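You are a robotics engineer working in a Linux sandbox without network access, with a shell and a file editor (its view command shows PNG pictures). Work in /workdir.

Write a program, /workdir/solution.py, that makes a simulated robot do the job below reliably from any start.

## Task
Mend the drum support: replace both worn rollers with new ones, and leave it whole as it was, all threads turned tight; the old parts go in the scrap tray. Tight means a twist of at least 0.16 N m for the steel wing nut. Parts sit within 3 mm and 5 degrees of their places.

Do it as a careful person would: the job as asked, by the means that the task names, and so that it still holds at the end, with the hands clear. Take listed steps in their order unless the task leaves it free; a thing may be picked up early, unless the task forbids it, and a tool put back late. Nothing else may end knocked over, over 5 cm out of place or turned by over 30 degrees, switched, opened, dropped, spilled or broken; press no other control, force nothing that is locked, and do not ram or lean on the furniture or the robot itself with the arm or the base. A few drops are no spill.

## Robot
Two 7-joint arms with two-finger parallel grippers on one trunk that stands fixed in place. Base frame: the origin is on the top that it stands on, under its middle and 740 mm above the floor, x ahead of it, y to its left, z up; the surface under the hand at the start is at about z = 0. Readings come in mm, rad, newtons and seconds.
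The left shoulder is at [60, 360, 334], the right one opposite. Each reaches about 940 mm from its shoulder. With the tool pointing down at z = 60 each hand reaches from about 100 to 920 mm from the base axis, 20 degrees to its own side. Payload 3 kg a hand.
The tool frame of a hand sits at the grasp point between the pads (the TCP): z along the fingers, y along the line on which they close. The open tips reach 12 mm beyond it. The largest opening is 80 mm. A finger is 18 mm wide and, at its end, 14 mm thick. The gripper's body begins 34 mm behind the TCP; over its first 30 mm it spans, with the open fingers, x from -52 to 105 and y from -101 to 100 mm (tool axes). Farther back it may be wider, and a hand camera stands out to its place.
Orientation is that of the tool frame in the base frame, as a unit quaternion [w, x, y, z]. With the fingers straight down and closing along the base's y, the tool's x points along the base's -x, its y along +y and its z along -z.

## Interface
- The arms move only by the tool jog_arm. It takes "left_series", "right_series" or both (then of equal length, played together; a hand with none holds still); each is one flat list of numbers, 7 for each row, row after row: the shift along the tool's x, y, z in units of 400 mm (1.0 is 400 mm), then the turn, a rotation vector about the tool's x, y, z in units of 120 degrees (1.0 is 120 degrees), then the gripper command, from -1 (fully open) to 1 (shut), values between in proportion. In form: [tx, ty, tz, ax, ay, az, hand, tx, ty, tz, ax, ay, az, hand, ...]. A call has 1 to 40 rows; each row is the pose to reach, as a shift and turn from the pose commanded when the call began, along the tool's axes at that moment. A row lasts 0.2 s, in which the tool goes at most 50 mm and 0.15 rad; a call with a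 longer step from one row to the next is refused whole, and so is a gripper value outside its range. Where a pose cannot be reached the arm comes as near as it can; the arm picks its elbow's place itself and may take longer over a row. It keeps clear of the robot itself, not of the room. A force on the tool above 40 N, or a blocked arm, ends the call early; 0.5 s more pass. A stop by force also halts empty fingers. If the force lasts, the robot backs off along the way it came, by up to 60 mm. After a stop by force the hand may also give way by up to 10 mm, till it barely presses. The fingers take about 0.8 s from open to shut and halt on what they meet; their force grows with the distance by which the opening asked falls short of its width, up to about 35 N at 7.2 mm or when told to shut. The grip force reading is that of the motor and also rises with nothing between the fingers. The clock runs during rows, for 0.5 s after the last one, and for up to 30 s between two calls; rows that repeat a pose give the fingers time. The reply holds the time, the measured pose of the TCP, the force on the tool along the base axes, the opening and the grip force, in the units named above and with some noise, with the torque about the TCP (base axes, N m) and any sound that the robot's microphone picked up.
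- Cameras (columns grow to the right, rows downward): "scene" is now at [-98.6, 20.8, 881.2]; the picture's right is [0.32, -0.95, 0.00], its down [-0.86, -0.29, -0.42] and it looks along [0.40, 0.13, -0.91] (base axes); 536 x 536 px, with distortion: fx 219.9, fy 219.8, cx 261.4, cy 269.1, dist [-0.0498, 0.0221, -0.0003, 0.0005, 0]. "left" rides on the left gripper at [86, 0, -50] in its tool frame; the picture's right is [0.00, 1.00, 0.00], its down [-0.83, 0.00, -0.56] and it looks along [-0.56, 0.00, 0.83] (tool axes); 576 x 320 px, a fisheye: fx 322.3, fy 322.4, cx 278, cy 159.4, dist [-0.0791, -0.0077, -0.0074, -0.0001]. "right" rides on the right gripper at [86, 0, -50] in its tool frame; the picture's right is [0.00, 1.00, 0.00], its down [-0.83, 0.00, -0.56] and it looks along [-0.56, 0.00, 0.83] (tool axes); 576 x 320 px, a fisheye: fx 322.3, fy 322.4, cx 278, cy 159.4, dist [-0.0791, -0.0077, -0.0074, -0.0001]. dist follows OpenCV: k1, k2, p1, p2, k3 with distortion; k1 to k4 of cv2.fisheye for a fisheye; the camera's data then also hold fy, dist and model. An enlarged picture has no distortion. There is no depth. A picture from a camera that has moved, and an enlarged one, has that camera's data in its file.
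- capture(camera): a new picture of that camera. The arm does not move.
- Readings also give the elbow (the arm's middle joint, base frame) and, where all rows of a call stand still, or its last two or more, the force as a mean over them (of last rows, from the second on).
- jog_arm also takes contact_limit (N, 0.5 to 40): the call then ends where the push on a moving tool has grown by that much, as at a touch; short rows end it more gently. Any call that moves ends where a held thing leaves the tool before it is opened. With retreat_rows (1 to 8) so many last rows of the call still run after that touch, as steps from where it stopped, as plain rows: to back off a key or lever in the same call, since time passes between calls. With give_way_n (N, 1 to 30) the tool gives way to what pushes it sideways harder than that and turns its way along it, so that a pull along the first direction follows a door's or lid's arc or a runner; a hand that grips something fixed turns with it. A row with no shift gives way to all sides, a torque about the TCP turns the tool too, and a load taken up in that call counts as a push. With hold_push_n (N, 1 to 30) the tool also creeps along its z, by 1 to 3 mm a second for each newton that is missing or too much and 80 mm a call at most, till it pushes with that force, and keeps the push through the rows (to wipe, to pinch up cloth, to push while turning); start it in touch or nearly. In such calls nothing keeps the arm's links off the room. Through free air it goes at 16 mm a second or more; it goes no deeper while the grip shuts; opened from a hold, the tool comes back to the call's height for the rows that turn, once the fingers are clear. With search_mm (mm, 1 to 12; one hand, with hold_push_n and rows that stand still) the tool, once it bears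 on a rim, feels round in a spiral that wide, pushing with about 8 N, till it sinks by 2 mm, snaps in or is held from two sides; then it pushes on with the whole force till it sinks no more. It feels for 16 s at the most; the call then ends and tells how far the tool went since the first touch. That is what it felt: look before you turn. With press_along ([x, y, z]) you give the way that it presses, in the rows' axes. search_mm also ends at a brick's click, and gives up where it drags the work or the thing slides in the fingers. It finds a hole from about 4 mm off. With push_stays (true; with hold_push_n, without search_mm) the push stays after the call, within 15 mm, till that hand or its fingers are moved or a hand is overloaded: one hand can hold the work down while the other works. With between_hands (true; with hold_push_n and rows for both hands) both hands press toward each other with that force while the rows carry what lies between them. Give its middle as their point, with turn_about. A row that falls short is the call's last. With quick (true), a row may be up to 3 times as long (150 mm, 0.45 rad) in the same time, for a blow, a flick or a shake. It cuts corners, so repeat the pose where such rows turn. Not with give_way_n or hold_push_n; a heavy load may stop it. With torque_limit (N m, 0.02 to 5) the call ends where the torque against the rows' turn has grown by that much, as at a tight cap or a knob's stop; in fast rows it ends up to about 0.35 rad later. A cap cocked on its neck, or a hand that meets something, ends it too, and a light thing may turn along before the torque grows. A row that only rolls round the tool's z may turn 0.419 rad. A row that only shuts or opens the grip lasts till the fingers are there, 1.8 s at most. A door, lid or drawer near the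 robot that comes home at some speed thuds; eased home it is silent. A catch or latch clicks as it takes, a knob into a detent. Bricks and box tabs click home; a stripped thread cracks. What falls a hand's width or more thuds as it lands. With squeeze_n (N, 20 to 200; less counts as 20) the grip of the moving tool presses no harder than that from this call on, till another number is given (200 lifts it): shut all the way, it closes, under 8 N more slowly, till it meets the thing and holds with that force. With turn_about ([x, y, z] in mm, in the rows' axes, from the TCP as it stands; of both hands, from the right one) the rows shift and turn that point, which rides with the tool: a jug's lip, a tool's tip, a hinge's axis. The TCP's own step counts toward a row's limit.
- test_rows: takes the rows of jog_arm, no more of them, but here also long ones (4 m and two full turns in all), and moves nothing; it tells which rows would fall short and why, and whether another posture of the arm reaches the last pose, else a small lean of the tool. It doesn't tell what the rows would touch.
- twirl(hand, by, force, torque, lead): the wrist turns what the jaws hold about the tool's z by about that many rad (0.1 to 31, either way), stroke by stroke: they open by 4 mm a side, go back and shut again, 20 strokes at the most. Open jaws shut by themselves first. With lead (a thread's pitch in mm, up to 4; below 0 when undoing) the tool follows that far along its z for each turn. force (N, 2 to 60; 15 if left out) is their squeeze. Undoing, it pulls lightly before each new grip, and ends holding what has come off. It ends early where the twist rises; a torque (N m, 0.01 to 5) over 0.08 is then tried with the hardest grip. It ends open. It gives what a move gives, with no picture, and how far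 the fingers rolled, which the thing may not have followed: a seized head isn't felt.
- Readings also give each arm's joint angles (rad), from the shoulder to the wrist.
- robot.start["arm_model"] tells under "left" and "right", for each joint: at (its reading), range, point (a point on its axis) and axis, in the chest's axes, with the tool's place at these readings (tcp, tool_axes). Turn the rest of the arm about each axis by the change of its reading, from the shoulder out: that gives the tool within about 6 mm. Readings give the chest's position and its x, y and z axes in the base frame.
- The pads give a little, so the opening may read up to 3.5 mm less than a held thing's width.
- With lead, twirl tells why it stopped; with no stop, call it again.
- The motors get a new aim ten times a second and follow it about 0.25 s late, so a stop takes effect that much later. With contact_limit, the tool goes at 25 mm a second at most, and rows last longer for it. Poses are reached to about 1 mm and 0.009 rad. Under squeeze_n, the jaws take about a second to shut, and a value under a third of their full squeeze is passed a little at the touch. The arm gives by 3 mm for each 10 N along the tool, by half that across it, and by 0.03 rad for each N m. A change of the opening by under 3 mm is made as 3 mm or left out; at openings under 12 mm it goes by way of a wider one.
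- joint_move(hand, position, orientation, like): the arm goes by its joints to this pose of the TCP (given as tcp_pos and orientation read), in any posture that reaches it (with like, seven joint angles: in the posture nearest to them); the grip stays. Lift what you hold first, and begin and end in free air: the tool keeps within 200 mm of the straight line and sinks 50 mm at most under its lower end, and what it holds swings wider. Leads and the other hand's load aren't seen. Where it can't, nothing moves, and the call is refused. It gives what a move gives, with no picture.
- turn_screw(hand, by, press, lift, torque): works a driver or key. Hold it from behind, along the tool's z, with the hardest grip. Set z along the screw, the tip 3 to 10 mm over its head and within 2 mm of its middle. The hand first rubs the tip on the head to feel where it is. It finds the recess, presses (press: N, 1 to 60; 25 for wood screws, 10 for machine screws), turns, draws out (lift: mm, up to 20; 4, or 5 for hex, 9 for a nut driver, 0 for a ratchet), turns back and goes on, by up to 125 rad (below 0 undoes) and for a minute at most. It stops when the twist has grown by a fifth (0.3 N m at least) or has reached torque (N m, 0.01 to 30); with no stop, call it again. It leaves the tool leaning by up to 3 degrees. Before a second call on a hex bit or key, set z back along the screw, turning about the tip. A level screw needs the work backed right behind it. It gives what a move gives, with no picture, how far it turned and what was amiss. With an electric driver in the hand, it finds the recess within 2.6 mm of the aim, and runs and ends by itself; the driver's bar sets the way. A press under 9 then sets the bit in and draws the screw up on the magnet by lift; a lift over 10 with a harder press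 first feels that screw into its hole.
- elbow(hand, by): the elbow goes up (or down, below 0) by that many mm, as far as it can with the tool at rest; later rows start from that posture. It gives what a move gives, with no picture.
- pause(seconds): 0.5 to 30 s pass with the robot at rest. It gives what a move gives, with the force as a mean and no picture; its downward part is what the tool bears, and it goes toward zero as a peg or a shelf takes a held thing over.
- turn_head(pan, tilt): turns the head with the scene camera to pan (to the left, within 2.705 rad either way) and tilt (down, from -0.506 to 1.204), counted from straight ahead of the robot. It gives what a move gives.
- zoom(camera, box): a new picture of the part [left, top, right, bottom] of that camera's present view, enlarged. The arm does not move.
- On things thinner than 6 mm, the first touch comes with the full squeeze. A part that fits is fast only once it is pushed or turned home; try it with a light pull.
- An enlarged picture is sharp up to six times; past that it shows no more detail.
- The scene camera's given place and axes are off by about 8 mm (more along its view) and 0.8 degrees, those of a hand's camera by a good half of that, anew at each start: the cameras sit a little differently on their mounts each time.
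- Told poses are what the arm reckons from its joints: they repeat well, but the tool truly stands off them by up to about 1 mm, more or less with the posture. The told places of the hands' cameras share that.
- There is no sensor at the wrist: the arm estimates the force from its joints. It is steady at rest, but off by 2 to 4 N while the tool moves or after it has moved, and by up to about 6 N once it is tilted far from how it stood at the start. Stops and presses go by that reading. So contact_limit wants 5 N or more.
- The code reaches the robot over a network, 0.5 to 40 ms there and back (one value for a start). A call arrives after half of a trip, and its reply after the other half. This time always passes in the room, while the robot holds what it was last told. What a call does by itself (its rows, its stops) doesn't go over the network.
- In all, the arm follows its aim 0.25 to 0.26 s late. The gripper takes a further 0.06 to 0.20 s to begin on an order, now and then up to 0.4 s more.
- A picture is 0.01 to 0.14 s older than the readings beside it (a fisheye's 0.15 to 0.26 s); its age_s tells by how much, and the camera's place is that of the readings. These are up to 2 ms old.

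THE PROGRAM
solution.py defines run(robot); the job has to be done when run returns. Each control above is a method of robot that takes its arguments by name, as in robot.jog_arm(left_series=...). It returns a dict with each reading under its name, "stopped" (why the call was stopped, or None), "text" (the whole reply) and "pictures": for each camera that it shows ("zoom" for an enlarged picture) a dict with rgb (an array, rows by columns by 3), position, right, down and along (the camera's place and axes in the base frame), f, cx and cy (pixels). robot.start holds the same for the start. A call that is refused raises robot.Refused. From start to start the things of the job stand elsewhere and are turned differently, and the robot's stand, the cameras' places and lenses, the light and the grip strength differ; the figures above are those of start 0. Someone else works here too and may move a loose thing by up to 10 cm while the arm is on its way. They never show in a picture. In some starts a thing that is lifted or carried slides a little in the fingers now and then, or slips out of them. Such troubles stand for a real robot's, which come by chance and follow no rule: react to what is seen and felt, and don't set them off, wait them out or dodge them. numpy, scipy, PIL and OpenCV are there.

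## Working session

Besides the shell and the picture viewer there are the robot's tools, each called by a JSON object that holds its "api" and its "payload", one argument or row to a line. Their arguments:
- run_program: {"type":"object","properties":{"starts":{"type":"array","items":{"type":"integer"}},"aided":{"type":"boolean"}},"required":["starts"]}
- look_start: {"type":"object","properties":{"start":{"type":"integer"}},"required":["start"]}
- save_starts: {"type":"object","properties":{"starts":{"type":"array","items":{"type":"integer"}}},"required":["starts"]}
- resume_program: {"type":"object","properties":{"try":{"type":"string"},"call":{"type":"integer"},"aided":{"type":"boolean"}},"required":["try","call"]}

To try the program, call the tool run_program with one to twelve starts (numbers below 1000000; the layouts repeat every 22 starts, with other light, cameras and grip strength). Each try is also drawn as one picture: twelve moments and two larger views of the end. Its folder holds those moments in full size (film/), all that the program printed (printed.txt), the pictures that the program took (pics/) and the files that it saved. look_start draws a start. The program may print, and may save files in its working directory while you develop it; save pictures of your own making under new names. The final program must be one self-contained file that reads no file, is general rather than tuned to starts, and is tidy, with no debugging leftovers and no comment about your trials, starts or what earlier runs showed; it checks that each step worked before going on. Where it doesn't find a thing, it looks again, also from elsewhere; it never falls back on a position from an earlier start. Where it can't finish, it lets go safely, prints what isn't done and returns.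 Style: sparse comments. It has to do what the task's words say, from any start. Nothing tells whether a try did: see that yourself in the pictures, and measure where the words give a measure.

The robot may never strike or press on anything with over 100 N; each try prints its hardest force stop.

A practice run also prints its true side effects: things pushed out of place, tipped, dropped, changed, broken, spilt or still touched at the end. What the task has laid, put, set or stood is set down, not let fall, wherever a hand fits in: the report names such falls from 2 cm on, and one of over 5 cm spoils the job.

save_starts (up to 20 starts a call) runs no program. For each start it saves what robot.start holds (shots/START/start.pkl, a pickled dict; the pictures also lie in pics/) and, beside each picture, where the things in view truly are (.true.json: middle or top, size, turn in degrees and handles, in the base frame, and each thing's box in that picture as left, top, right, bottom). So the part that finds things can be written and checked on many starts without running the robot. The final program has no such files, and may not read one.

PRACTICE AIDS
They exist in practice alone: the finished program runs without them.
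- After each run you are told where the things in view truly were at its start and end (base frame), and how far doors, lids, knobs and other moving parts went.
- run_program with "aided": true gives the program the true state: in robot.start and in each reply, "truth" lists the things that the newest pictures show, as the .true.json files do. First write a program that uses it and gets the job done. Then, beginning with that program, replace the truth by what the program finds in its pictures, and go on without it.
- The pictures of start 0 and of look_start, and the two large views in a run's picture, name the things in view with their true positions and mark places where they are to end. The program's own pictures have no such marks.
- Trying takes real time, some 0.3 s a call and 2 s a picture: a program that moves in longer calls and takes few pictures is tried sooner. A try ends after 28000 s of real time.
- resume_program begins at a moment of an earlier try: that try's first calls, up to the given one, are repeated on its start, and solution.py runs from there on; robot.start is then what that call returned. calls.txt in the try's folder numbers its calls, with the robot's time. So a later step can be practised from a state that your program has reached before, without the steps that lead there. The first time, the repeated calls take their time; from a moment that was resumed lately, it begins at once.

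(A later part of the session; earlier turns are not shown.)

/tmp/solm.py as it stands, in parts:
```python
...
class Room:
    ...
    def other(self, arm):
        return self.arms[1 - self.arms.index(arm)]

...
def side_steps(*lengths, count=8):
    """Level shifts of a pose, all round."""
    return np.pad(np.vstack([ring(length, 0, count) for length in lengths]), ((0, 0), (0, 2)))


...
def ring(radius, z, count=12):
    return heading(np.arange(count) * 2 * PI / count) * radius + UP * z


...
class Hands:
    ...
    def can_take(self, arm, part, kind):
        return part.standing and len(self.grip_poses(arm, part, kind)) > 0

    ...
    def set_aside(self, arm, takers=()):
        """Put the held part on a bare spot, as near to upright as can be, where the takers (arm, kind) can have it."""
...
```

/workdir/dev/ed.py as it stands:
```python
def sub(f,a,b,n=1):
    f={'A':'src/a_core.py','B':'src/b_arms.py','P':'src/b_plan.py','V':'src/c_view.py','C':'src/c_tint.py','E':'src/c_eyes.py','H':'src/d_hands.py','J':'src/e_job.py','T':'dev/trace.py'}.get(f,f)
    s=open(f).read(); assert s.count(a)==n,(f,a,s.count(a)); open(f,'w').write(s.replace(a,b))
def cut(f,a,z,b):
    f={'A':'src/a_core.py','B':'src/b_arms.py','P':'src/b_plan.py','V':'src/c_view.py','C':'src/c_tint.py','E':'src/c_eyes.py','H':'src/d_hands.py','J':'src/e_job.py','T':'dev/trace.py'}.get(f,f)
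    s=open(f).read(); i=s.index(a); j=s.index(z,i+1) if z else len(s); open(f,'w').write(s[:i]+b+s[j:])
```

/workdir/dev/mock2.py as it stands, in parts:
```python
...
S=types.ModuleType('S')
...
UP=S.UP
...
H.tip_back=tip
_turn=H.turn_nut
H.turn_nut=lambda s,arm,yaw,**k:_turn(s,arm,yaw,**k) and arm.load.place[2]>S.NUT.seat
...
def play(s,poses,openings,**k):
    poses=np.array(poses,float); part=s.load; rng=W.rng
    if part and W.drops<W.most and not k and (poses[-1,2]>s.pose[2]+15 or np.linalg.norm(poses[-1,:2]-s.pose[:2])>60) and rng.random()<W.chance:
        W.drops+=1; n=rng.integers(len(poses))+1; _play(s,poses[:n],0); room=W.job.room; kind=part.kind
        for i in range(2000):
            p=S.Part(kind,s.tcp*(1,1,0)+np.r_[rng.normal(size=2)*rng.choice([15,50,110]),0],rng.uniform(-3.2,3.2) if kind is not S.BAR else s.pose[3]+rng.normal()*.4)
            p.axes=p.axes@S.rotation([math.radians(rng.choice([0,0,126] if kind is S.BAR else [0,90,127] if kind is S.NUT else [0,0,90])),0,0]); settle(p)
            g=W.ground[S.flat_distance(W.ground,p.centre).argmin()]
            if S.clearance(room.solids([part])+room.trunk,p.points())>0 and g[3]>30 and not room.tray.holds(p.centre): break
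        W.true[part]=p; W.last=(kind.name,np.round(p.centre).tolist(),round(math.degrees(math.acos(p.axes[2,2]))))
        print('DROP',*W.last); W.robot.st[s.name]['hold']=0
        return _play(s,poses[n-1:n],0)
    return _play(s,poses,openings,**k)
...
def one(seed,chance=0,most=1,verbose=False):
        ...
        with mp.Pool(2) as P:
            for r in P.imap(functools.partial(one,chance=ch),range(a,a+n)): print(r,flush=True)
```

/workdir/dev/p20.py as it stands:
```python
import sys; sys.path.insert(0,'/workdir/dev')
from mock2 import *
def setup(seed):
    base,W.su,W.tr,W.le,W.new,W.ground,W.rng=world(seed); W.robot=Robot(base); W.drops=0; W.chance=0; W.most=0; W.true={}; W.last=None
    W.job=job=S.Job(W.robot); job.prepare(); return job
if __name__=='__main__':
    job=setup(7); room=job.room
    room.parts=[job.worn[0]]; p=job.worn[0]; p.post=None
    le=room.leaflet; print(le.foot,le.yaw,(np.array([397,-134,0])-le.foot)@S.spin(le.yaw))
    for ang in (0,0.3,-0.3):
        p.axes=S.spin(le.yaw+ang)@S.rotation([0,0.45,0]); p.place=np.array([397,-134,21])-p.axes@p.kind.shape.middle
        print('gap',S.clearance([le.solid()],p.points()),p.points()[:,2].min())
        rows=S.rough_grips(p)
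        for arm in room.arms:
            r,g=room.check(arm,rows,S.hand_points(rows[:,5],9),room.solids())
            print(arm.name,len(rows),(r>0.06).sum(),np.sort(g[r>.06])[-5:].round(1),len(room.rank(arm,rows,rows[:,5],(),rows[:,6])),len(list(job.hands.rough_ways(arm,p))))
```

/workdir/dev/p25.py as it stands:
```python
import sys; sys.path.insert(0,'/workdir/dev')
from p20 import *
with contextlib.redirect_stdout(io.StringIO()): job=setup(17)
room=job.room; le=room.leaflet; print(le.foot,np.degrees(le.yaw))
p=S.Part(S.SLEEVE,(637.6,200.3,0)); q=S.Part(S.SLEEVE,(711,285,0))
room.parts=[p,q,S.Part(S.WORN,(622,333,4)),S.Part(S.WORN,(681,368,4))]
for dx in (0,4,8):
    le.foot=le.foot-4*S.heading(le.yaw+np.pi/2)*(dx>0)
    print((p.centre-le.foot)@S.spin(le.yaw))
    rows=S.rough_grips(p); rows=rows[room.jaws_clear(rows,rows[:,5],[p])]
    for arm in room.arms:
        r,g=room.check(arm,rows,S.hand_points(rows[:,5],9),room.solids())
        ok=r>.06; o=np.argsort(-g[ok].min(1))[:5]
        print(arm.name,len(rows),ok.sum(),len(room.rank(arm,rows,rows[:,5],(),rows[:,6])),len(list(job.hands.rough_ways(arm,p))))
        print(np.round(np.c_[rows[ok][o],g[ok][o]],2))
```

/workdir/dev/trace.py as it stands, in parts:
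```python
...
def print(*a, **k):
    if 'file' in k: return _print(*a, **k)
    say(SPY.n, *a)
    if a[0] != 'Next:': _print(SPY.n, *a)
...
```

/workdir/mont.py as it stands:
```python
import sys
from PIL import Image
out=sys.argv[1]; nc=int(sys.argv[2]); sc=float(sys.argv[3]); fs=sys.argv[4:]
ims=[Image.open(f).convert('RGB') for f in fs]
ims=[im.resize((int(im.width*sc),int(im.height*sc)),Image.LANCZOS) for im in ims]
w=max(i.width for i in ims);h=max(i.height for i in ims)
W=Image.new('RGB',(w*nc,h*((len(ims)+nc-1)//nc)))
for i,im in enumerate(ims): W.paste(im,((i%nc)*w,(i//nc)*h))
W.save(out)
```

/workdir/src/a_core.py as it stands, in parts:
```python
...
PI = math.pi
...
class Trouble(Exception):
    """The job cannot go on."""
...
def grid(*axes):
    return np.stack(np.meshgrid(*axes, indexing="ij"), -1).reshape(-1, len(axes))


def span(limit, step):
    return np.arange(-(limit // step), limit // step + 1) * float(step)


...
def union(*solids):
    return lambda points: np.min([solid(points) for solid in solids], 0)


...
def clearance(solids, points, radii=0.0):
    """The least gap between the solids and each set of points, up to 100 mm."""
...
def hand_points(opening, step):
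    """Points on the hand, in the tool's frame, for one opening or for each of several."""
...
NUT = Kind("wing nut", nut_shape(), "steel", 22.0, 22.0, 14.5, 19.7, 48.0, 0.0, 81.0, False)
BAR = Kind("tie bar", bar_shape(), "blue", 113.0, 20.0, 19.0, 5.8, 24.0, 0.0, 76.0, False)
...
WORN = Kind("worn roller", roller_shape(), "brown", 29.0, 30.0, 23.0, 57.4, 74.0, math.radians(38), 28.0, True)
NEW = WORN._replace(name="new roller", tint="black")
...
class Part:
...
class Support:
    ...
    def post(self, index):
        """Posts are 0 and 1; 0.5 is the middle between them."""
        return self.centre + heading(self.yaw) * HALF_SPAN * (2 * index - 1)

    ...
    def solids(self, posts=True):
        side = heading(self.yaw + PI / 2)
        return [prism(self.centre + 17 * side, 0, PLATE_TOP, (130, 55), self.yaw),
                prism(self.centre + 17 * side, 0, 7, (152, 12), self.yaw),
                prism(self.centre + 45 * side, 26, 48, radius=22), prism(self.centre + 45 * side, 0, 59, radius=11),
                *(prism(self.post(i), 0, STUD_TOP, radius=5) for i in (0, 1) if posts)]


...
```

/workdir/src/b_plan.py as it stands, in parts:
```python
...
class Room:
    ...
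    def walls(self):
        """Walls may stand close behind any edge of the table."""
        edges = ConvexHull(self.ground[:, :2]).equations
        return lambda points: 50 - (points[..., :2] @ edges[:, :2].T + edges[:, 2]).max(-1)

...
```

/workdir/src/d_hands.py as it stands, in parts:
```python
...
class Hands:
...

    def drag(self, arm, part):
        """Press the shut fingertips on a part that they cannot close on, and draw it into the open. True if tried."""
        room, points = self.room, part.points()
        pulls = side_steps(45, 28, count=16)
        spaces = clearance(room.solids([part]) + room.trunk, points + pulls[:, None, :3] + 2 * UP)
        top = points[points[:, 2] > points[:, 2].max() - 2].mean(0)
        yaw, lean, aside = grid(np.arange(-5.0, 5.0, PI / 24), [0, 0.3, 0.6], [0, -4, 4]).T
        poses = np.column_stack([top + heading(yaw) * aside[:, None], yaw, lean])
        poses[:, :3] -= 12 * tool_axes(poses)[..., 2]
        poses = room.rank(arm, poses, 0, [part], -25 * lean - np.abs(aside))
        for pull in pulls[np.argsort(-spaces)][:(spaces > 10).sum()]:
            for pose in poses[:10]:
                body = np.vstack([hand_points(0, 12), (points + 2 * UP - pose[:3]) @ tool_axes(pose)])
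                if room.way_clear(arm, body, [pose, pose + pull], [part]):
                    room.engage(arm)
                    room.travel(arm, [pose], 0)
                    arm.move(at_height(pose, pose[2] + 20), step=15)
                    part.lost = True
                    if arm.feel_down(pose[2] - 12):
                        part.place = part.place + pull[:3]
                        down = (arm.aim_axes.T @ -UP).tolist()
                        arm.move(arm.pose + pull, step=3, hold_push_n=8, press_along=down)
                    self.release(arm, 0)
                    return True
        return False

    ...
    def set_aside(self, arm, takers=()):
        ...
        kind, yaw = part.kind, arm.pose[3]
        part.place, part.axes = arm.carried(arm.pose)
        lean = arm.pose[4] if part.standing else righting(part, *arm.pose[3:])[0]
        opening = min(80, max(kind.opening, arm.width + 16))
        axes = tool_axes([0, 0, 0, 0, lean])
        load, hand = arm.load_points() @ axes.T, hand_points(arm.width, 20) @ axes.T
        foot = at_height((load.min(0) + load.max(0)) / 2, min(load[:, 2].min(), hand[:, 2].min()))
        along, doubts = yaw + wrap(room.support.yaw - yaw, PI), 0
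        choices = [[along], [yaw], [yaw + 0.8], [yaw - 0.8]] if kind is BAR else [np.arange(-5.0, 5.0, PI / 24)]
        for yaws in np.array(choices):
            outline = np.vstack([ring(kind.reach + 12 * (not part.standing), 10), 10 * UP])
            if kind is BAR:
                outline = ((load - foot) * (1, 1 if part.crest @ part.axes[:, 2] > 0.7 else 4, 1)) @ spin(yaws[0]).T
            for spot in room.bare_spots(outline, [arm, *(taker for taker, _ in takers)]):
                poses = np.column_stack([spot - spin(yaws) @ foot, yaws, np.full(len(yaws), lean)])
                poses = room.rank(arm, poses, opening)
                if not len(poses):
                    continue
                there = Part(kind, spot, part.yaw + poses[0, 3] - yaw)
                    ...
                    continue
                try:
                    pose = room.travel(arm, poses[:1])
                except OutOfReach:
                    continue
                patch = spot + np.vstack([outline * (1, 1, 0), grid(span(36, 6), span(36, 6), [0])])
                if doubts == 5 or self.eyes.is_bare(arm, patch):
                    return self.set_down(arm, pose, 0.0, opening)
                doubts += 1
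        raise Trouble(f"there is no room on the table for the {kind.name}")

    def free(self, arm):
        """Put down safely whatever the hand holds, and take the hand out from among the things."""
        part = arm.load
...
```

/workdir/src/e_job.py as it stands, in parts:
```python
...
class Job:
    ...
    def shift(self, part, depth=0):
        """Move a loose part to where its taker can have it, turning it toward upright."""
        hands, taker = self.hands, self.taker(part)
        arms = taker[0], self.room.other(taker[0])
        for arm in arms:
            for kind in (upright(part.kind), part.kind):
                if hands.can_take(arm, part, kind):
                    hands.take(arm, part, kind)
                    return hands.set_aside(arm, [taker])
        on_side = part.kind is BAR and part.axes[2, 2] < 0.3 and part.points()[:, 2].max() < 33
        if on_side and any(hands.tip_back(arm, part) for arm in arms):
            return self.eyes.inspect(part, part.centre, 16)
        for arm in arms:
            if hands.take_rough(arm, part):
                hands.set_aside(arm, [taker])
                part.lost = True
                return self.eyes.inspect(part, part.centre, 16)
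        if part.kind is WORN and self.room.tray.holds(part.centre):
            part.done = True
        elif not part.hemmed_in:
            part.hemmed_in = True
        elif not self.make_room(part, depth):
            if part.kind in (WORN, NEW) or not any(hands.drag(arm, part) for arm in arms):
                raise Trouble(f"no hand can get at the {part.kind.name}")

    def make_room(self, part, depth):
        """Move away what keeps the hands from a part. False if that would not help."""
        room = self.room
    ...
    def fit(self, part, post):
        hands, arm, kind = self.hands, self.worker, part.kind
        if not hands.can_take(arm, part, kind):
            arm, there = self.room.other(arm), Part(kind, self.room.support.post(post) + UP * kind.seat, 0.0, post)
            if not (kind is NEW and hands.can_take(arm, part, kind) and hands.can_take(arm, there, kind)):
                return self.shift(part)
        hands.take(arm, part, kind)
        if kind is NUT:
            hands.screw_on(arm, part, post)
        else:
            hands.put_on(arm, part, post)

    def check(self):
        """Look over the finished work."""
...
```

```bash
cd /workdir; PYTHONPATH=dev python - <<'EOF'
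from ed import *
sub('J','''        elif not part.hemmed_in:
            part.hemmed_in = True
        elif not self.make_room(part, depth):
            if part.kind in (WORN, NEW) or not any(hands.drag(arm, part) for arm in arms):
                raise Trouble(f"no hand can get at the {part.kind.name}")
''','''        elif not self.make_room(part, depth):
            if part.kind in (WORN, NEW) or not any(hands.drag(arm, part) for arm in arms):
                if part.hemmed_in:
                    raise Trouble(f"no hand can get at the {part.kind.name}")
                part.hemmed_in = True
''')
sub('H','''        pulls = side_steps(45, 28, count=16)
        spaces = clearance(room.solids([part]) + room.trunk, points + pulls[:, None, :3] + 2 * UP)
''','''        pulls = side_steps(28, 45, 80, count=16)
        spaces = clearance(room.solids([part]) + room.trunk, points + pulls[:, None, :3] + 2 * UP)
        pulls, spaces = pulls[spaces > 10], spaces[spaces > 10]
        merits = spaces - 0.3 * np.linalg.norm(pulls, axis=1) + [100 * self.handy_after(part, pull) for pull in pulls]
''')
sub('H','for pull in pulls[np.argsort(-spaces)][:(spaces > 10).sum()]:','for pull in pulls[np.argsort(-merits)]:')
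sub('H','''    def drag(self, arm, part):''','''    def handy_after(self, part, pull):
        """Whether a hand could take the part in the usual way once it is drawn that far."""
        place, part.place = part.place, part.place + pull[:3]
        handy = any(self.can_take(arm, part, part.kind) for arm in self.room.arms)
        part.place = place
        return handy

    def drag(self, arm, part):''')
EOF
python dev/mock2.py 1108 1 0.04 | tail -22; python dev/p25.py | grep -E "^(left|right|\[-)"; cat dev/e20.py
```

```text
Next: take off the wing nut
Next: take off the wing nut
Next: take off the tie bar
DROP tie bar [322.0, 292.0, 10.0] 0
Setback: the tie bar slipped out of the left hand
Next: find the tie bar
Next: take off the sleeve
Next: take off the sleeve
Next: take off the worn roller
Next: take off the worn roller
Next: put the worn roller in the scrap tray
Next: put the worn roller in the scrap tray
Next: fit the new roller
Next: fit the new roller
Next: fit the sleeve
Next: fit the sleeve
Next: fit the tie bar
1108 base 8 FAIL there is no room on the table for the tie bar calls 323 11s left ('tie bar', [322.0, 292.0, 10.0], 0) 
[343. 180.   0.] -2.356194490192345 [533. 409.   0.] -2.9670597283903604 [473.69599419  67.20444271   0.        ] -2.652900463031381 [array([ 166., -109.,    0.]), array([144., 132.,   0.])]
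[-231.86031355   32.36541495    9.        ]
left 822 505 0 0
right 822 150 0 0
[-231.86031355   36.36541495    9.        ]
left 822 505 0 0
right 822 150 0 0
[-231.86031355   40.36541495    9.        ]
left 822 505 0 0
right 822 150 0 0

def experiment(robot):
    for name in ('left', 'right'):
        arm = Arm(robot, name)
        print(name, 'pose', R(arm.pose, 2), 'joints', R(arm.joints, 2), 'elbow', robot.start[name + '_elbow'], 'pivots', R(arm.chain.forward(arm.joints[None])[2][0], 0))
    for pan, tilt in ((-1.0, 0.9), (-2.0, 0.9), (1.8, 0.9)):
        robot.turn_head(pan=pan, tilt=tilt); robot.capture(camera='scene')
```

```bash
cd /workdir; time timeout 560 python dev/p21.py 0 1 4 7 12 14 16 17 21 10
```

```text
('leaflet', 'sleeve') {'rough': 15}
('leaflet', 'tie bar') {'rough': 2, 'drag': 2}
('leaflet', 'wing nut') {'rough': 20}
('leaflet', 'worn roller') {'plain': 8, 'rough': 8}
('support', 'sleeve') {'rough': 33, 'plain': 1, 'drag': 1}
('support', 'tie bar') {'rough': 11, 'NONE': 1, 'plain': 7, 'drag': 5}
('support', 'wing nut') {'rough': 40, 'drag': 1, 'plain': 1}
('support', 'worn roller') {'plain': 13, 'rough': 16}
('tray', 'sleeve') {'rough': 11, 'plain': 1}
('tray', 'tie bar') {'rough': 2, 'plain': 1}
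('tray', 'wing nut') {'rough': 7}
('tray', 'worn roller') {'rough': 6, 'plain': 2}
('trunk', 'sleeve') {'NONE': 8, 'rough': 10}
('trunk', 'tie bar') {'rough': 4, 'plain': 2, 'drag': 2, 'NONE': 1}
('trunk', 'wing nut') {'rough': 6, 'NONE': 5}
('trunk', 'worn roller') {'rough': 15, 'NONE': 9, 'plain': 3}
(0, 'wing nut', 127, 'trunk', 'NONE', [142.0, 375.0])
(0, 'sleeve', 0, 'trunk', 'NONE', [147.0, 313.0])
(0, 'sleeve', 0, 'trunk', 'NONE', [134.0, 428.0])
(0, 'worn roller', 90, 'trunk', 'NONE', [161.0, 401.0])
(0, 'tie bar', 0, 'support', 'NONE', [-79.0, 95.0])
(1, 'sleeve', 0, 'trunk', 'NONE', [148.0, 419.0])
(1, 'worn roller', 0, 'trunk', 'NONE', [161.0, 348.0])
(4, 'worn roller', 90, 'trunk', 'NONE', [155.0, 372.0])
(4, 'worn roller', 90, 'trunk', 'NONE', [149.0, 383.0])
(7, 'sleeve', 0, 'trunk', 'NONE', [145.0, 295.0])
(7, 'worn roller', 0, 'trunk', 'NONE', [162.0, 363.0])
(12, 'wing nut', 127, 'trunk', 'NONE', [144.0, -417.0])
(12, 'sleeve', 0, 'trunk', 'NONE', [149.0, -371.0])
(12, 'worn roller', 0, 'trunk', 'NONE', [165.0, -263.0])
(14, 'worn roller', 90, 'trunk', 'NONE', [169.0, 350.0])
(16, 'worn roller', 90, 'trunk', 'NONE', [149.0, 379.0])
(16, 'worn roller', 0, 'trunk', 'NONE', [162.0, 415.0])
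(17, 'sleeve', 0, 'trunk', 'NONE', [143.0, 379.0])
(17, 'tie bar', 126, 'trunk', 'NONE', [152.0, 421.0])
(21, 'wing nut', 0, 'trunk', 'NONE', [153.0, -424.0])
(21, 'wing nut', 127, 'trunk', 'NONE', [155.0, -389.0])
(10, 'wing nut', 90, 'trunk', 'NONE', [157.0, 328.0])
(10, 'sleeve', 90, 'trunk', 'NONE', [143.0, 336.0])
(10, 'sleeve', 0, 'trunk', 'NONE', [147.0, 336.0])
real	3m18.950s
user	5m18.135s
sys	0m44.663s
```

```bash
cd /workdir; cat > dev/p27.py <<'EOF'
import sys; sys.path.insert(0,'/workdir/dev')
from mock2 import *
_sa=H.set_aside
def sa(s,arm,takers=()):
    try: return _sa(s,arm,takers)
    except S.Trouble as e:
        room=s.room; part=arm.load
        print('NO ROOM',arm.name,np.round(arm.pose,2),[(t.name,k.name) for t,k in takers],part.standing,[(p.kind.name,np.round(p.place).tolist()) for p in room.parts])
        bs=room.bare_spots
        def b(o,arms):
            r=bs(o,arms); print(' spots',len(r),np.round(r[:8])[:, :2].tolist() if r else ''); return r
        room.bare_spots=b
        rk=room.rank
        def rank(a,poses,*x,**k):
            r=rk(a,poses,*x,**k); print('   rank',a.name,len(poses),len(r),np.round(poses[0],1),np.round(np.c_[room.check(a,poses,S.hand_points(24,9),room.solids())],1)[:3].tolist()); return r
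        room.rank=rank
        _sa(s,arm,takers)
H.set_aside=sa
print(one(1108,0.04,verbose=True))
EOF
python dev/p27.py | sed -n '/NO ROOM/,$p' | cut -c1-400 | head -70
```

```text
NO ROOM right [303.91 274.83 135.     0.75   0.  ] [('left', 'tie bar')] True [('wing nut', [552.0, 272.0, 0.0]), ('wing nut', [152.0, 0.0, 0.0]), ('tie bar', [322.0, 292.0, 112.0]), ('sleeve', [407.0, 244.0, 58.0]), ('sleeve', [279.0, 116.0, 58.0]), ('worn roller', [567.0, 415.0, 4.0]), ('worn roller', [503.0, 404.0, 4.0]), ('new roller', [407.0, 244.0, 28.0]), ('new roller', [279.0, 116.0, 28.0]
 spots 1 [[376.0, -336.0]]
   rank right 1 0 [ 358.3 -353.7   23.     0.8    0. ] [[0.1, 61.6, 40.4, 334.1]]
 spots 2 [[392.0, -320.0], [360.0, -352.0]]
   rank right 1 1 [ 373.6 -337.    23.     0.7    0. ] [[0.2, 45.3, 43.2, 338.3]]
   rank left 3 0 [ 392.  -320.    19.    -2.4    0. ] [[0.3, -87.2, 43.1, 493.9], [0.2, -87.2, 43.1, 493.9], [-2.9, -99.0, -99.0, -99.0]]
   rank right 1 0 [ 341.6 -369.    23.     0.7    0. ] [[0.0, 78.4, 41.6, 331.3]]
 spots 4 [[88.0, 16.0], [88.0, -16.0], [88.0, 48.0], [88.0, -48.0]]
   rank right 1 0 [87.4 -9.  23.   1.5  0. ] [[0.4, -31.0, 100.0, 347.2]]
   rank right 1 0 [ 87.4 -41.   23.    1.5   0. ] [[0.3, -31.2, 100.0, 339.4]]
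   rank right 1 0 [87.4 23.  23.   1.5  0. ] [[0.6, -32.7, 100.0, 356.5]]
   rank right 1 0 [ 87.4 -73.   23.    1.5   0. ] [[0.1, -5.6, 100.0, 332.3]]
 spots 2 [[360.0, -288.0], [-40.0, -80.0]]
   rank right 1 0 [ 3.350e+02 -2.867e+02  2.300e+01 -1.000e-01  0.000e+00] [[0.1, -16.5, 100.0, 331.7]]
   rank right 1 0 [-65.  -78.7  23.   -0.1   0. ] [[0.0, -37.6, 58.4, 337.0]]
1108 base 8 FAIL there is no room on the table for the tie bar calls 323 14s left ('tie bar', [322.0, 292.0, 10.0], 0) 
```

```bash
cd /workdir; PYTHONPATH=dev python - <<'EOF'
from ed import *
sub('H','''                doubts += 1
        raise Trouble(f"there is no room on the table for the {kind.name}")
''','''                doubts += 1
        if not takers:
            raise Trouble(f"there is no room on the table for the {kind.name}")
        self.set_aside(arm)
''')
sub('J','''        hands, arm, kind = self.hands, self.worker, part.kind
        if not hands.can_take(arm, part, kind):
            arm, there = self.room.other(arm), Part(kind, self.room.support.post(post) + UP * kind.seat, 0.0, post)
            if not (kind is NEW and hands.can_take(arm, part, kind) and hands.can_take(arm, there, kind)):
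''','''        hands, support, arm, kind = self.hands, self.room.support, self.worker, part.kind
        if not hands.can_take(arm, part, kind):
            arm, there = self.room.other(arm), Part(kind, support.post(post) + UP * kind.seat, support.yaw, post)
            if kind is NUT or not (hands.can_take(arm, part, kind) and hands.can_take(arm, there, kind)):
''')
EOF
python dev/mock2.py 1108 1 0.04 | tail -12 | cut -c1-200;  time timeout 500 python dev/mock2.py 1100 44 0.05
```

```text
Next: fit the tie bar
Next: fit the tie bar
Next: fit the tie bar
Next: fit the tie bar
Next: fit the tie bar
Next: fit the tie bar
Next: fit the tie bar
Next: fit the tie bar
Next: fit the tie bar
Next: fit the tie bar
1108 base 8 FAIL too much has gone wrong calls 1492 231s left ('tie bar', [322.0, 292.0, 10.0], 0) 
[343. 180.   0.] -2.356194490192345 [533. 409.   0.] -2.9670597283903604 [473.69599419  67.20444271   0.        ] -2.652900463031381 [array([ 166., -109.,    0.]), array([144., 132.,   0.])]
1100 base 0 OK calls 515 29s left ('wing nut', [294.0, 2.0, 8.0], 127) 
1101 base 1 OK calls 472 12s left ('worn roller', [495.0, 175.0, 15.0], 0) 
1102 base 2 OK calls 528 28s left ('wing nut', [496.0, 533.0, 8.0], 127) 
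1103 base 3 OK calls 495 15s left ('sleeve', [199.0, 86.0, 9.0], 0) 
1104 base 4 OK calls 513 29s left ('wing nut', [630.0, 346.0, 8.0], 127) 
1105 base 5 OK calls 472 17s left ('worn roller', [430.0, 123.0, 15.0], 0) 
1106 base 6 OK calls 479 14s left ('worn roller', [180.0, 54.0, 15.0], 0) 
1107 base 7 OK calls 457 12s left  
1108 base 8 FAIL too much has gone wrong calls 1492 219s left ('tie bar', [322.0, 292.0, 10.0], 0) 
1109 base 9 OK calls 500 25s left ('wing nut', [80.0, 77.0, 11.0], 0) 
1110 base 10 OK calls 510 23s left ('wing nut', [269.0, -111.0, 8.0], 127) 
1111 base 11 OK calls 494 19s left ('worn roller', [801.0, 184.0, 15.0], 0) 
1112 base 12 OK calls 500 12s right ('sleeve', [697.0, -349.0, 9.0], 0) 
1113 base 13 OK calls 517 20s left ('wing nut', [270.0, 184.0, 8.0], 127) 
1114 base 14 OK calls 525 18s right ('new roller', [184.0, 209.0, 29.0], 90) 
1115 base 15 OK calls 517 24s left ('wing nut', [502.0, 439.0, 11.0], 90) 
1116 base 16 OK calls 482 17s left ('worn roller', [708.0, 444.0, 15.0], 0) 
1117 base 17 OK calls 518 19s left ('sleeve', [481.0, 172.0, 10.0], 90) 
1118 base 18 OK calls 520 30s left ('wing nut', [311.0, -84.0, 8.0], 127) 
1119 base 19 OK calls 459 12s left  
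1120 base 20 FAIL there is no room on the table for the tie bar calls 178 10s left ('tie bar', [212.0, 155.0, 8.0], 126) 
1121 base 21 OK calls 465 12s right  
1122 base 0 OK calls 491 19s left ('worn roller', [422.0, 111.0, 15.0], 0) 
1123 base 1 OK calls 475 13s left ('worn roller', [228.0, 35.0, 15.0], 0) 
Still running in the background as job /tmp/bash_jobs.1000/12ffcd524cb6 (pid 3445).
```

```bash
cd /workdir; cat /tmp/bash_jobs.1000/12ffcd524cb6/stdout | tail -24 | cut -c1-200; pgrep -af mock2
```

```text
1115 base 15 OK calls 517 24s left ('wing nut', [502.0, 439.0, 11.0], 90) 
1116 base 16 OK calls 482 17s left ('worn roller', [708.0, 444.0, 15.0], 0) 
1117 base 17 OK calls 518 19s left ('sleeve', [481.0, 172.0, 10.0], 90) 
1118 base 18 OK calls 520 30s left ('wing nut', [311.0, -84.0, 8.0], 127) 
1119 base 19 OK calls 459 12s left  
1120 base 20 FAIL there is no room on the table for the tie bar calls 178 10s left ('tie bar', [212.0, 155.0, 8.0], 126) 
1121 base 21 OK calls 465 12s right  
1122 base 0 OK calls 491 19s left ('worn roller', [422.0, 111.0, 15.0], 0) 
1123 base 1 OK calls 475 13s left ('worn roller', [228.0, 35.0, 15.0], 0) 
1124 base 2 OK calls 498 18s left ('wing nut', [198.0, 203.0, 11.0], 0) 
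1125 base 3 OK calls 491 18s left ('sleeve', [330.0, -158.0, 9.0], 0) 
1126 base 4 OK calls 548 34s left ('wing nut', [548.0, 248.0, 11.0], 90) 
1127 base 5 FAIL too much has gone wrong calls 961 69s left ('tie bar', [304.0, 550.0, 10.0], 0) 
1128 base 6 OK calls 465 13s left ('wing nut', [287.0, -28.0, 11.0], 0) 
1129 base 7 OK calls 466 13s left ('worn roller', [487.0, 348.0, 15.0], 0) 
1130 base 8 OK calls 472 19s left ('tie bar', [663.0, 359.0, 10.0], 0) 
1131 base 9 OK calls 518 28s left ('wing nut', [339.0, 27.0, 8.0], 127) 
1132 base 10 OK calls 494 10s left ('tie bar', [240.0, 333.0, 8.0], 126) 
1133 base 11 OK calls 501 21s left ('worn roller', [676.0, 386.0, 29.0], 90) 
1134 base 12 OK calls 525 16s right ('new roller', [440.0, -369.0, 29.0], 90) 
1135 base 13 OK calls 480 11s left ('worn roller', [635.0, 270.0, 15.0], 0) 
1136 base 14 OK calls 500 13s right ('worn roller', [340.0, 653.0, 15.0], 0) 
1137 base 15 OK calls 502 16s left ('worn roller', [320.0, 301.0, 15.0], 0) 
1138 base 16 OK calls 459 15s left  
```

```bash
cd /workdir; cat > dev/p28.py <<'EOF'
import sys; sys.path.insert(0,'/workdir/dev')
from mock2 import *
import cv2
def wrapm(cls,name,f):
    o=getattr(cls,name)
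    def g(*a,**k):
        r=o(*a,**k); f(r,*a,**k); return r
    setattr(cls,name,g)
N=[0]
def desc(p): return f"{p.kind.name} {np.round(p.centre).tolist()} yaw {p.yaw:.2f} tilt {math.degrees(math.acos(min(1,p.axes[2,2]))):.0f}"
def closed(r,s,arm,part,pose,*a):
    print('   closed',arm.name,desc(part),np.round(pose,2).tolist()); N[0]+=part.kind is S.BAR
    if N[0]>7: raise S.Trouble('enough')
wrapm(H,'close_on',closed)
wrapm(H,'set_down',lambda r,s,arm,pose,*a:print('   down',arm.name,np.round(pose,2).tolist()))
wrapm(H,'drag',lambda r,s,arm,p:print('   drag',arm.name,r,desc(p)))
wrapm(H,'tip_back',lambda r,s,arm,p:print('   tip',arm.name,r,desc(p)))
print(one(int(sys.argv[1]),float(sys.argv[2]),verbose=True))
room=W.job.room; im=np.full((550,800,3),255,np.uint8); px=lambda p:(int(400-p[1]/2),int(450-p[0]/2))
G=S.grid(np.arange(-200,900,4),np.arange(-800,800,4),[6])
for r in room.ground: cv2.circle(im,px(r),1,(150,220,150) if r[2]>30 else (200,200,200),-1)
for p in G[S.union(*room.solids(),*room.trunk)(G)<0]: cv2.circle(im,px(p),1,(90,90,90),-1)
for a in room.arms:
    for r in(300,375,725,805): cv2.circle(im,px(a.chain.shoulder),r//2,(255,150,0),1)
cv2.imwrite(f'/tmp/m{sys.argv[1]}.png',im)
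EOF
(python dev/p28.py 1120 0.05 | sed -n '/DROP/,$p' > /tmp/a.txt &  python dev/p28.py 1127 0.05 | sed -n '/DROP/,$p' > /tmp/b.txt; wait); python dev/p28.py 1108 0.04 | sed -n '/DROP/,$p' > /tmp/c.txt; cat /tmp/a.txt /tmp/b.txt /tmp/c.txt | cut -c1-150; python mont.py /tmp/m.png 2 1 /tmp/m1120.png /tmp/m1127.png /tmp/m1108.png
```

```text
DROP tie bar [212.0, 155.0, 8.0] 126
Setback: the tie bar slipped out of the left hand
Next: find the tie bar
Next: stand the tie bar on the table
   tip left False tie bar [212.0, 155.0, 8.0] yaw -2.36 tilt 126
   tip right False tie bar [212.0, 155.0, 8.0] yaw -2.36 tilt 126
   closed right tie bar [212.0, 155.0, 8.0] yaw -2.36 tilt 126 [195.8, 134.18, 16.12, 3.93, 0.3]
1120 base 20 FAIL there is no room on the table for the tie bar calls 178 10s left ('tie bar', [212.0, 155.0, 8.0], 126) 
DROP tie bar [304.0, 550.0, 10.0] 0
Setback: the tie bar slipped out of the left hand
Next: find the tie bar
Next: take off the sleeve
   closed left sleeve [407.0, 244.0, 67.0] yaw 0.00 tilt 0 [406.64, 243.64, 73.0, 1.28, 0.0]
   down left [232.0, -32.0, 15.0, 0.37, 0.0]
Next: take off the sleeve
   closed left sleeve [279.0, 116.0, 67.0] yaw 0.00 tilt 0 [279.36, 116.36, 73.0, 0.37, 0.0]
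   down left [520.0, 288.0, 15.0, 1.02, 0.0]
Next: take off the worn roller
   closed left worn roller [407.0, 244.0, 43.0] yaw 0.00 tilt 0 [407.68, 245.34, 51.0, 1.02, 0.66]
   down left [184.58, -126.07, 23.0, 1.28, 0.66]
Next: take off the worn roller
   closed left worn roller [279.0, 116.0, 43.0] yaw 0.00 tilt 0 [280.8, 117.73, 51.0, 0.76, 0.66]
   down left [695.07, 337.76, 23.0, 2.07, 0.66]
Next: put the worn roller in the scrap tray
   closed left worn roller [184.0, -128.0, 15.0] yaw 0.26 tilt 0 [184.01, -127.98, 23.0, 0.11, 0.0]
   down left [605.03, 459.2, 27.0, 0.24, 0.0]
Next: put the worn roller in the scrap tray
   closed left worn roller [696.0, 336.0, 15.0] yaw 1.31 tilt 0 [696.02, 336.01, 23.0, -0.16, 0.0]
   down left [564.12, 408.69, 27.0, 0.15, 0.0]
Next: fit the new roller
   closed right new roller [171.0, 253.0, 15.0] yaw 0.00 tilt 0 [172.99, 252.95, 23.0, -0.03, 0.66]
Next: fit the new roller
   closed left new roller [134.0, -14.0, 15.0] yaw 0.00 tilt 0 [135.61, -12.83, 23.0, 0.63, 0.66]
Next: fit the sleeve
   closed left sleeve [232.0, -32.0, 9.0] yaw -0.92 tilt 0 [232.0, -32.0, 15.0, 0.37, 0.0]
Next: fit the sleeve
   closed left sleeve [520.0, 288.0, 9.0] yaw 0.65 tilt 0 [520.0, 288.0, 15.0, 1.02, 0.0]
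Next: fit the tie bar
   drag left True tie bar [304.0, 550.0, 10.0] yaw -2.31 tilt 0
Next: find the tie bar
Next: fit the tie bar
   drag left True tie bar [304.0, 550.0, 10.0] yaw -2.31 tilt 0
Next: find the tie bar
Next: fit the tie bar
   drag left True tie bar [304.0, 550.0, 10.0] yaw -2.31 tilt 0
Next: find the tie bar
Next: fit the tie bar
   drag left True tie bar [304.0, 550.0, 10.0] yaw -2.31 tilt 0
Next: find the tie bar
Next: fit the tie bar
   drag left True tie bar [304.0, 550.0, 10.0] yaw -2.31 tilt 0
Next: find the tie bar
Next: fit the tie bar
   drag left True tie bar [304.0, 550.0, 10.0] yaw -2.31 tilt 0
Next: find the tie bar
Next: fit the tie bar
   drag left True tie bar [304.0, 550.0, 10.0] yaw -2.31 tilt 0
Next: find the tie bar
Next: fit the tie bar
   drag left True tie bar [304.0, 550.0, 10.0] yaw -2.31 tilt 0
Next: find the tie bar
Next: fit the tie bar
   drag left True tie bar [304.0, 550.0, 10.0] yaw -2.31 tilt 0
Next: find the tie bar
Next: fit the tie bar
   drag left True tie bar [304.0, 550.0, 10.0] yaw -2.31 tilt 0
Next: find the tie bar
Next: fit the tie bar
   drag left True tie bar [304.0, 550.0, 10.0] yaw -2.31 tilt 0
Next: find the tie bar
Next: fit the tie bar
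   drag left True tie bar [304.0, 550.0, 10.0] yaw -2.31 tilt 0
Next: find the tie bar
Next: fit the tie bar
   drag left True tie bar [304.0, 550.0, 10.0] yaw -2.31 tilt 0
Next: find the tie bar
Next: fit the tie bar
   drag left True tie bar [304.0, 550.0, 10.0] yaw -2.31 tilt 0
Next: find the tie bar
Next: fit the tie bar
   drag left True tie bar [304.0, 550.0, 10.0] yaw -2.31 tilt 0
Next: find the tie bar
Next: fit the tie bar
   drag left True tie bar [304.0, 550.0, 10.0] yaw -2.31 tilt 0
Next: find the tie bar
Next: fit the tie bar
   drag left True tie bar [304.0, 550.0, 10.0] yaw -2.31 tilt 0
Next: find the tie bar
Next: fit the tie bar
   drag left True tie bar [304.0, 550.0, 10.0] yaw -2.31 tilt 0
Next: find the tie bar
Next: fit the tie bar
   drag left True tie bar [304.0, 550.0, 10.0] yaw -2.31 tilt 0
Next: find the tie bar
Next: fit the tie bar
   drag left True tie bar [304.0, 550.0, 10.0] yaw -2.31 tilt 0
Next: find the tie bar
Next: fit the tie bar
   drag left True tie bar [304.0, 550.0, 10.0] yaw -2.31 tilt 0
Next: find the tie bar
Next: fit the tie bar
   drag left True tie bar [304.0, 550.0, 10.0] yaw -2.31 tilt 0
Next: find the tie bar
Next: fit the tie bar
   drag left True tie bar [304.0, 550.0, 10.0] yaw -2.31 tilt 0
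Next: find the tie bar
Next: fit the tie bar
   drag left True tie bar [304.0, 550.0, 10.0] yaw -2.31 tilt 0
Next: find the tie bar
Next: fit the tie bar
   drag left True tie bar [304.0, 550.0, 10.0] yaw -2.31 tilt 0
Next: find the tie bar
Next: fit the tie bar
   drag left True tie bar [304.0, 550.0, 10.0] yaw -2.31 tilt 0
Next: find the tie bar
Next: fit the tie bar
   drag left True tie bar [304.0, 550.0, 10.0] yaw -2.31 tilt 0
Next: find the tie bar
Next: fit the tie bar
   drag left True tie bar [304.0, 550.0, 10.0] yaw -2.31 tilt 0
Next: find the tie bar
1127 base 5 FAIL too much has gone wrong calls 961 70s left ('tie bar', [304.0, 550.0, 10.0], 0) 
DROP tie bar [322.0, 292.0, 10.0] 0
Setback: the tie bar slipped out of the left hand
Next: find the tie bar
Next: take off the sleeve
   closed left sleeve [407.0, 244.0, 67.0] yaw 0.00 tilt 0 [406.64, 243.64, 73.0, 0.89, 0.0]
   down left [536.0, 208.0, 15.0, -0.94, 0.0]
Next: take off the sleeve
   closed left sleeve [279.0, 116.0, 67.0] yaw 0.00 tilt 0 [279.36, 116.36, 73.0, -0.94, 0.0]
   down left [648.0, 288.0, 15.0, -0.29, 0.0]
Next: take off the worn roller
   closed left worn roller [407.0, 244.0, 43.0] yaw 0.00 tilt 0 [408.55, 243.08, 51.0, -0.29, 0.66]
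   down left [393.83, 543.17, 23.0, -0.42, 0.66]
Next: take off the worn roller
   closed left worn roller [279.0, 116.0, 43.0] yaw 0.00 tilt 0 [281.18, 115.55, 51.0, -0.42, 0.66]
   down left [521.26, 561.58, 23.0, 0.89, 0.66]
Next: put the worn roller in the scrap tray
   closed left worn roller [392.0, 544.0, 15.0] yaw -0.13 tilt 0 [392.01, 543.98, 23.0, 1.15, 0.0]
   down left [567.47, 415.08, 27.0, 0.85, 0.0]
Next: put the worn roller in the scrap tray
   closed left worn roller [520.0, 560.0, 15.0] yaw 1.31 tilt 0 [520.01, 560.03, 23.0, 1.15, 0.0]
   down left [503.46, 403.79, 27.0, 0.93, 0.0]
Next: fit the new roller
   closed left new roller [166.0, -109.0, 15.0] yaw 0.00 tilt 0 [165.95, -110.99, 23.0, -1.6, 0.66]
Next: fit the new roller
   closed left new roller [144.0, 132.0, 15.0] yaw 0.00 tilt 0 [142.96, 130.3, 23.0, -2.12, 0.66]
Next: fit the sleeve
   closed left sleeve [536.0, 208.0, 9.0] yaw -1.83 tilt 0 [536.0, 208.0, 15.0, -1.07, 0.0]
Next: fit the sleeve
   closed left sleeve [648.0, 288.0, 9.0] yaw 0.65 tilt 0 [648.0, 288.0, 15.0, -0.29, 0.0]
Next: fit the tie bar
   closed right tie bar [322.0, 292.0, 10.0] yaw -2.40 tilt 0 [303.91, 274.83, 23.0, 0.75, 0.0]
   down right [294.32, 270.32, 23.0, 0.79, 0.0]
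Next: fit the tie bar
   closed right tie bar [312.0, 288.0, 10.0] yaw -2.36 tilt 0 [294.32, 270.32, 23.0, 0.79, 0.0]
   down right [294.32, 270.32, 23.0, 0.79, 0.0]
Next: fit the tie bar
   closed right tie bar [312.0, 288.0, 10.0] yaw -2.36 tilt 0 [294.32, 270.32, 23.0, 0.79, 0.0]
   down right [294.32, 270.32, 23.0, 0.79, 0.0]
Next: fit the tie bar
   closed right tie bar [312.0, 288.0, 10.0] yaw -2.36 tilt 0 [294.32, 270.32, 23.0, 0.79, 0.0]
   down right [294.32, 270.32, 23.0, 0.79, 0.0]
Next: fit the tie bar
   closed right tie bar [312.0, 288.0, 10.0] yaw -2.36 tilt 0 [294.32, 270.32, 23.0, 0.79, 0.0]
   down right [294.32, 270.32, 23.0, 0.79, 0.0]
Next: fit the tie bar
   closed right tie bar [312.0, 288.0, 10.0] yaw -2.36 tilt 0 [294.32, 270.32, 23.0, 0.79, 0.0]
   down right [294.32, 270.32, 23.0, 0.79, 0.0]
Next: fit the tie bar
   closed right tie bar [312.0, 288.0, 10.0] yaw -2.36 tilt 0 [294.32, 270.32, 23.0, 0.79, 0.0]
1108 base 8 FAIL enough calls 447 31s left ('tie bar', [322.0, 292.0, 10.0], 0) 
```

View /tmp/m.png

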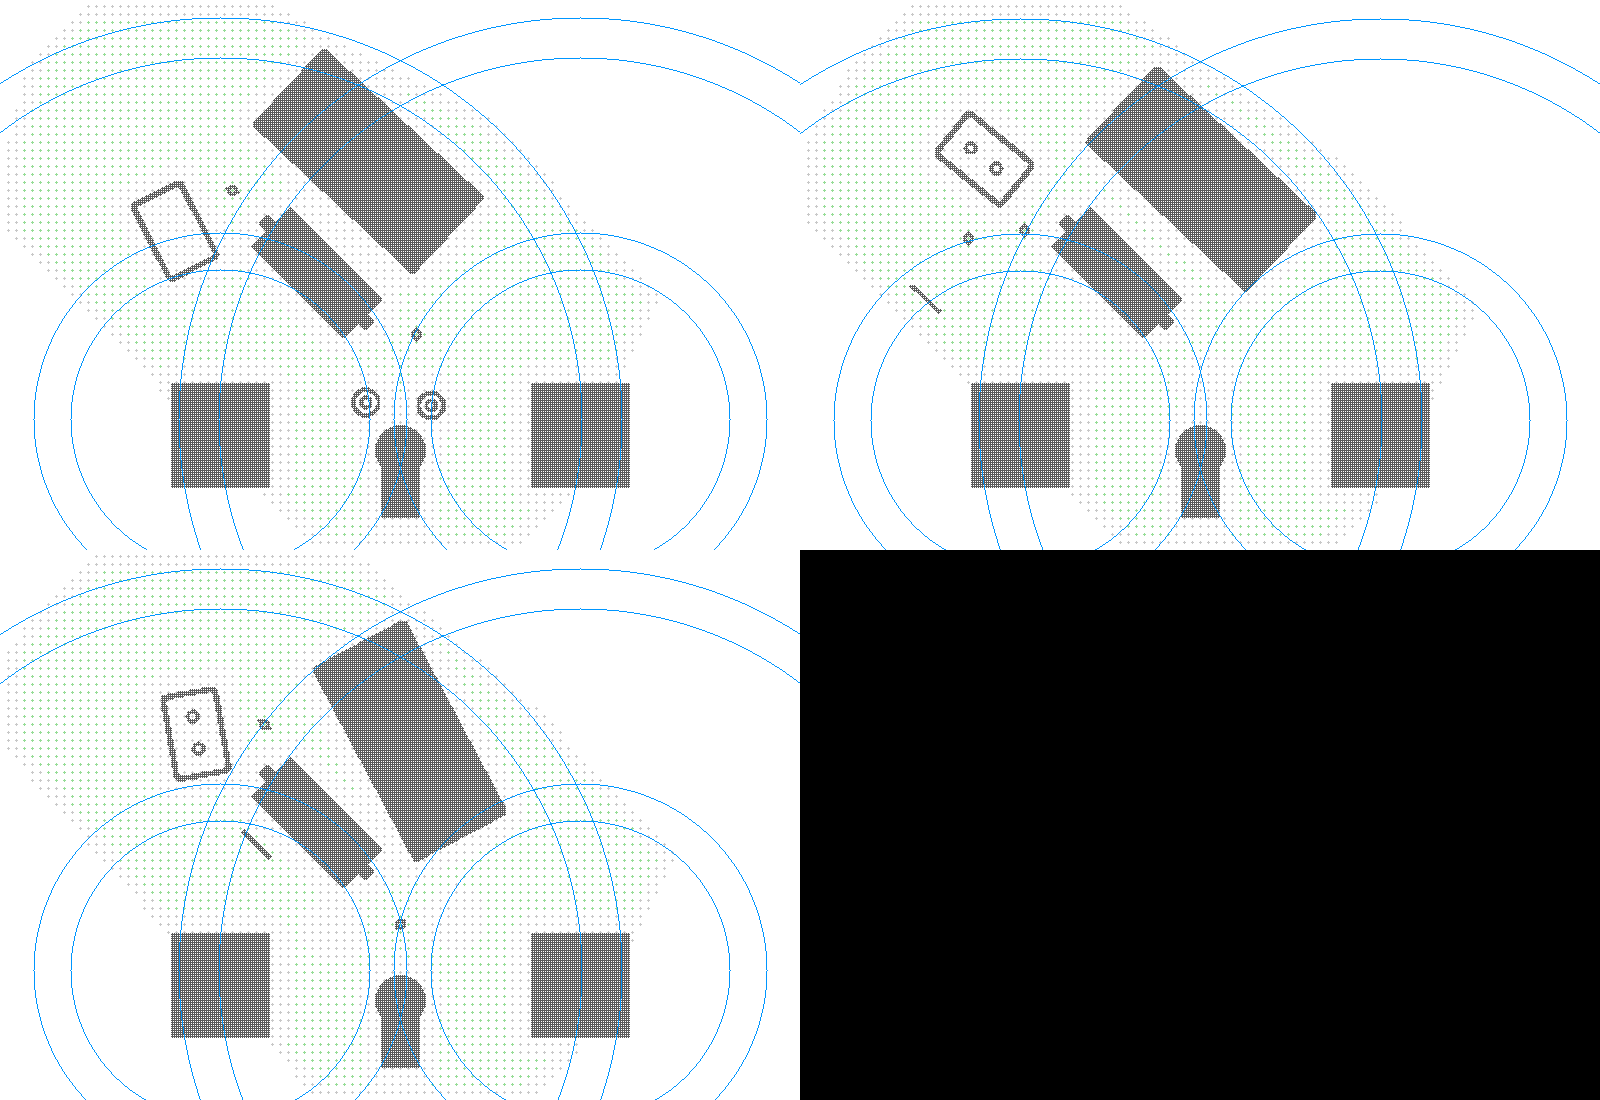

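```bash
cd /workdir; PYTHONPATH=dev python - <<'EOF'
from ed import *
sub('H','''        if not takers:
            raise Trouble(f"there is no room on the table for the {kind.name}")
        self.set_aside(arm)
''','''        if all(taker is arm for taker, _ in takers):
            raise Trouble(f"there is no room on the table for the {kind.name}")
        self.set_aside(arm, [(arm, kind)])
''')
sub('H','''        choices = [[along], [yaw], [yaw + 0.8], [yaw - 0.8]] if kind is BAR else [np.arange(-5.0, 5.0, PI / 24)]
        for yaws in np.array(choices):
''','''        bar_yaws = along + np.array(sorted(span(4.8, PI / 6), key=abs))
        for yaws in bar_yaws[:, None] if kind is BAR else [np.arange(-5.0, 5.0, PI / 24)]:
''')
sub('P','''        edges = ConvexHull(self.ground[:, :2]).equations
''','''        open_space = np.vstack([self.ground[:, :3], *(arm.chain.shoulder + ring(180, 0) for arm in self.arms)])
        edges = ConvexHull(open_space[:, :2]).equations
''')
sub('P','"""Walls may stand close behind any edge of the table."""','"""Walls may stand close behind any edge of the table, except right next to the arms."""')
sub('dev/mock2.py','''_turn=H.turn_nut''','''_drag=H.drag
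def drag(s,arm,part):
    fd=arm.feel_down; arm.feel_down=lambda z,**k:(fd(z+12,**k),True)[1]
    try: return _drag(s,arm,part)
    finally: del arm.feel_down
H.drag=drag
_turn=H.turn_nut''')
sub('dev/mock2.py','if part and W.drops<W.most and not k and','if part and os.environ.get("KIND","") in part.kind.name and W.drops<W.most and not k and')
sub('dev/mock2.py','for r in P.imap(functools','for r in P.imap_unordered(functools')
EOF
(python dev/p28.py 1120 0.05 | sed -n '/DROP/,$p' > /tmp/a.txt &  python dev/p28.py 1127 0.05 | sed -n '/DROP/,$p' > /tmp/b.txt; wait); python dev/p28.py 1108 0.04 | sed -n '/DROP/,$p' > /tmp/c.txt; cat /tmp/a.txt /tmp/b.txt /tmp/c.txt | grep -A1 -E "tie bar" | cut -c1-150; (KIND=bar timeout 1500 python dev/mock2.py 1200 66 0.4 > /tmp/bars.txt 2>&1 &)
```

```text
DROP tie bar [212.0, 155.0, 8.0] 126
Setback: the tie bar slipped out of the left hand
Next: find the tie bar
Next: stand the tie bar on the table
   tip left False tie bar [212.0, 155.0, 8.0] yaw -2.36 tilt 126
   tip right False tie bar [212.0, 155.0, 8.0] yaw -2.36 tilt 126
   closed right tie bar [212.0, 155.0, 8.0] yaw -2.36 tilt 126 [195.8, 134.18, 16.12, 3.93, 0.3]
   down right [309.92, -141.05, 16.12, 2.36, 0.3]
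Next: stand the tie bar on the table
   tip left True tie bar [320.0, -168.0, 10.0] yaw 2.36 tilt 0
Next: take off the sleeve
--
Next: fit the tie bar
   closed left tie bar [320.0, -168.0, 10.0] yaw 2.36 tilt 0 [319.68, -168.32, 19.0, -0.79, 0.0]
Next: fit the wing nut
--
1120 base 20 OK calls 522 18s left ('tie bar', [212.0, 155.0, 8.0], 126) 
DROP tie bar [304.0, 550.0, 10.0] 0
Setback: the tie bar slipped out of the left hand
Next: find the tie bar
Next: take off the sleeve
--
Next: fit the tie bar
   closed left tie bar [304.0, 550.0, 10.0] yaw -2.31 tilt 0 [305.35, 551.76, 22.64, 0.83, 0.3]
   down left [169.67, -78.33, 22.64, 0.79, 0.3]
Next: fit the tie bar
   closed left tie bar [168.0, -80.0, 10.0] yaw -2.36 tilt 0 [168.0, -80.0, 19.0, -2.36, 0.0]
Next: fit the wing nut
--
1127 base 5 OK calls 496 23s left ('tie bar', [304.0, 550.0, 10.0], 0) 
DROP tie bar [322.0, 292.0, 10.0] 0
Setback: the tie bar slipped out of the left hand
Next: find the tie bar
Next: take off the sleeve
--
Next: fit the tie bar
   closed right tie bar [322.0, 292.0, 10.0] yaw -2.40 tilt 0 [303.91, 274.83, 23.0, 0.75, 0.0]
   down right [321.53, 327.85, 23.0, 1.31, 0.0]
Next: fit the tie bar
   closed right tie bar [328.0, 352.0, 10.0] yaw -1.83 tilt 0 [328.0, 352.0, 19.0, 1.31, 0.0]
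Next: fit the wing nut
--
1108 base 8 OK calls 496 24s left ('tie bar', [322.0, 292.0, 10.0], 0) 
```

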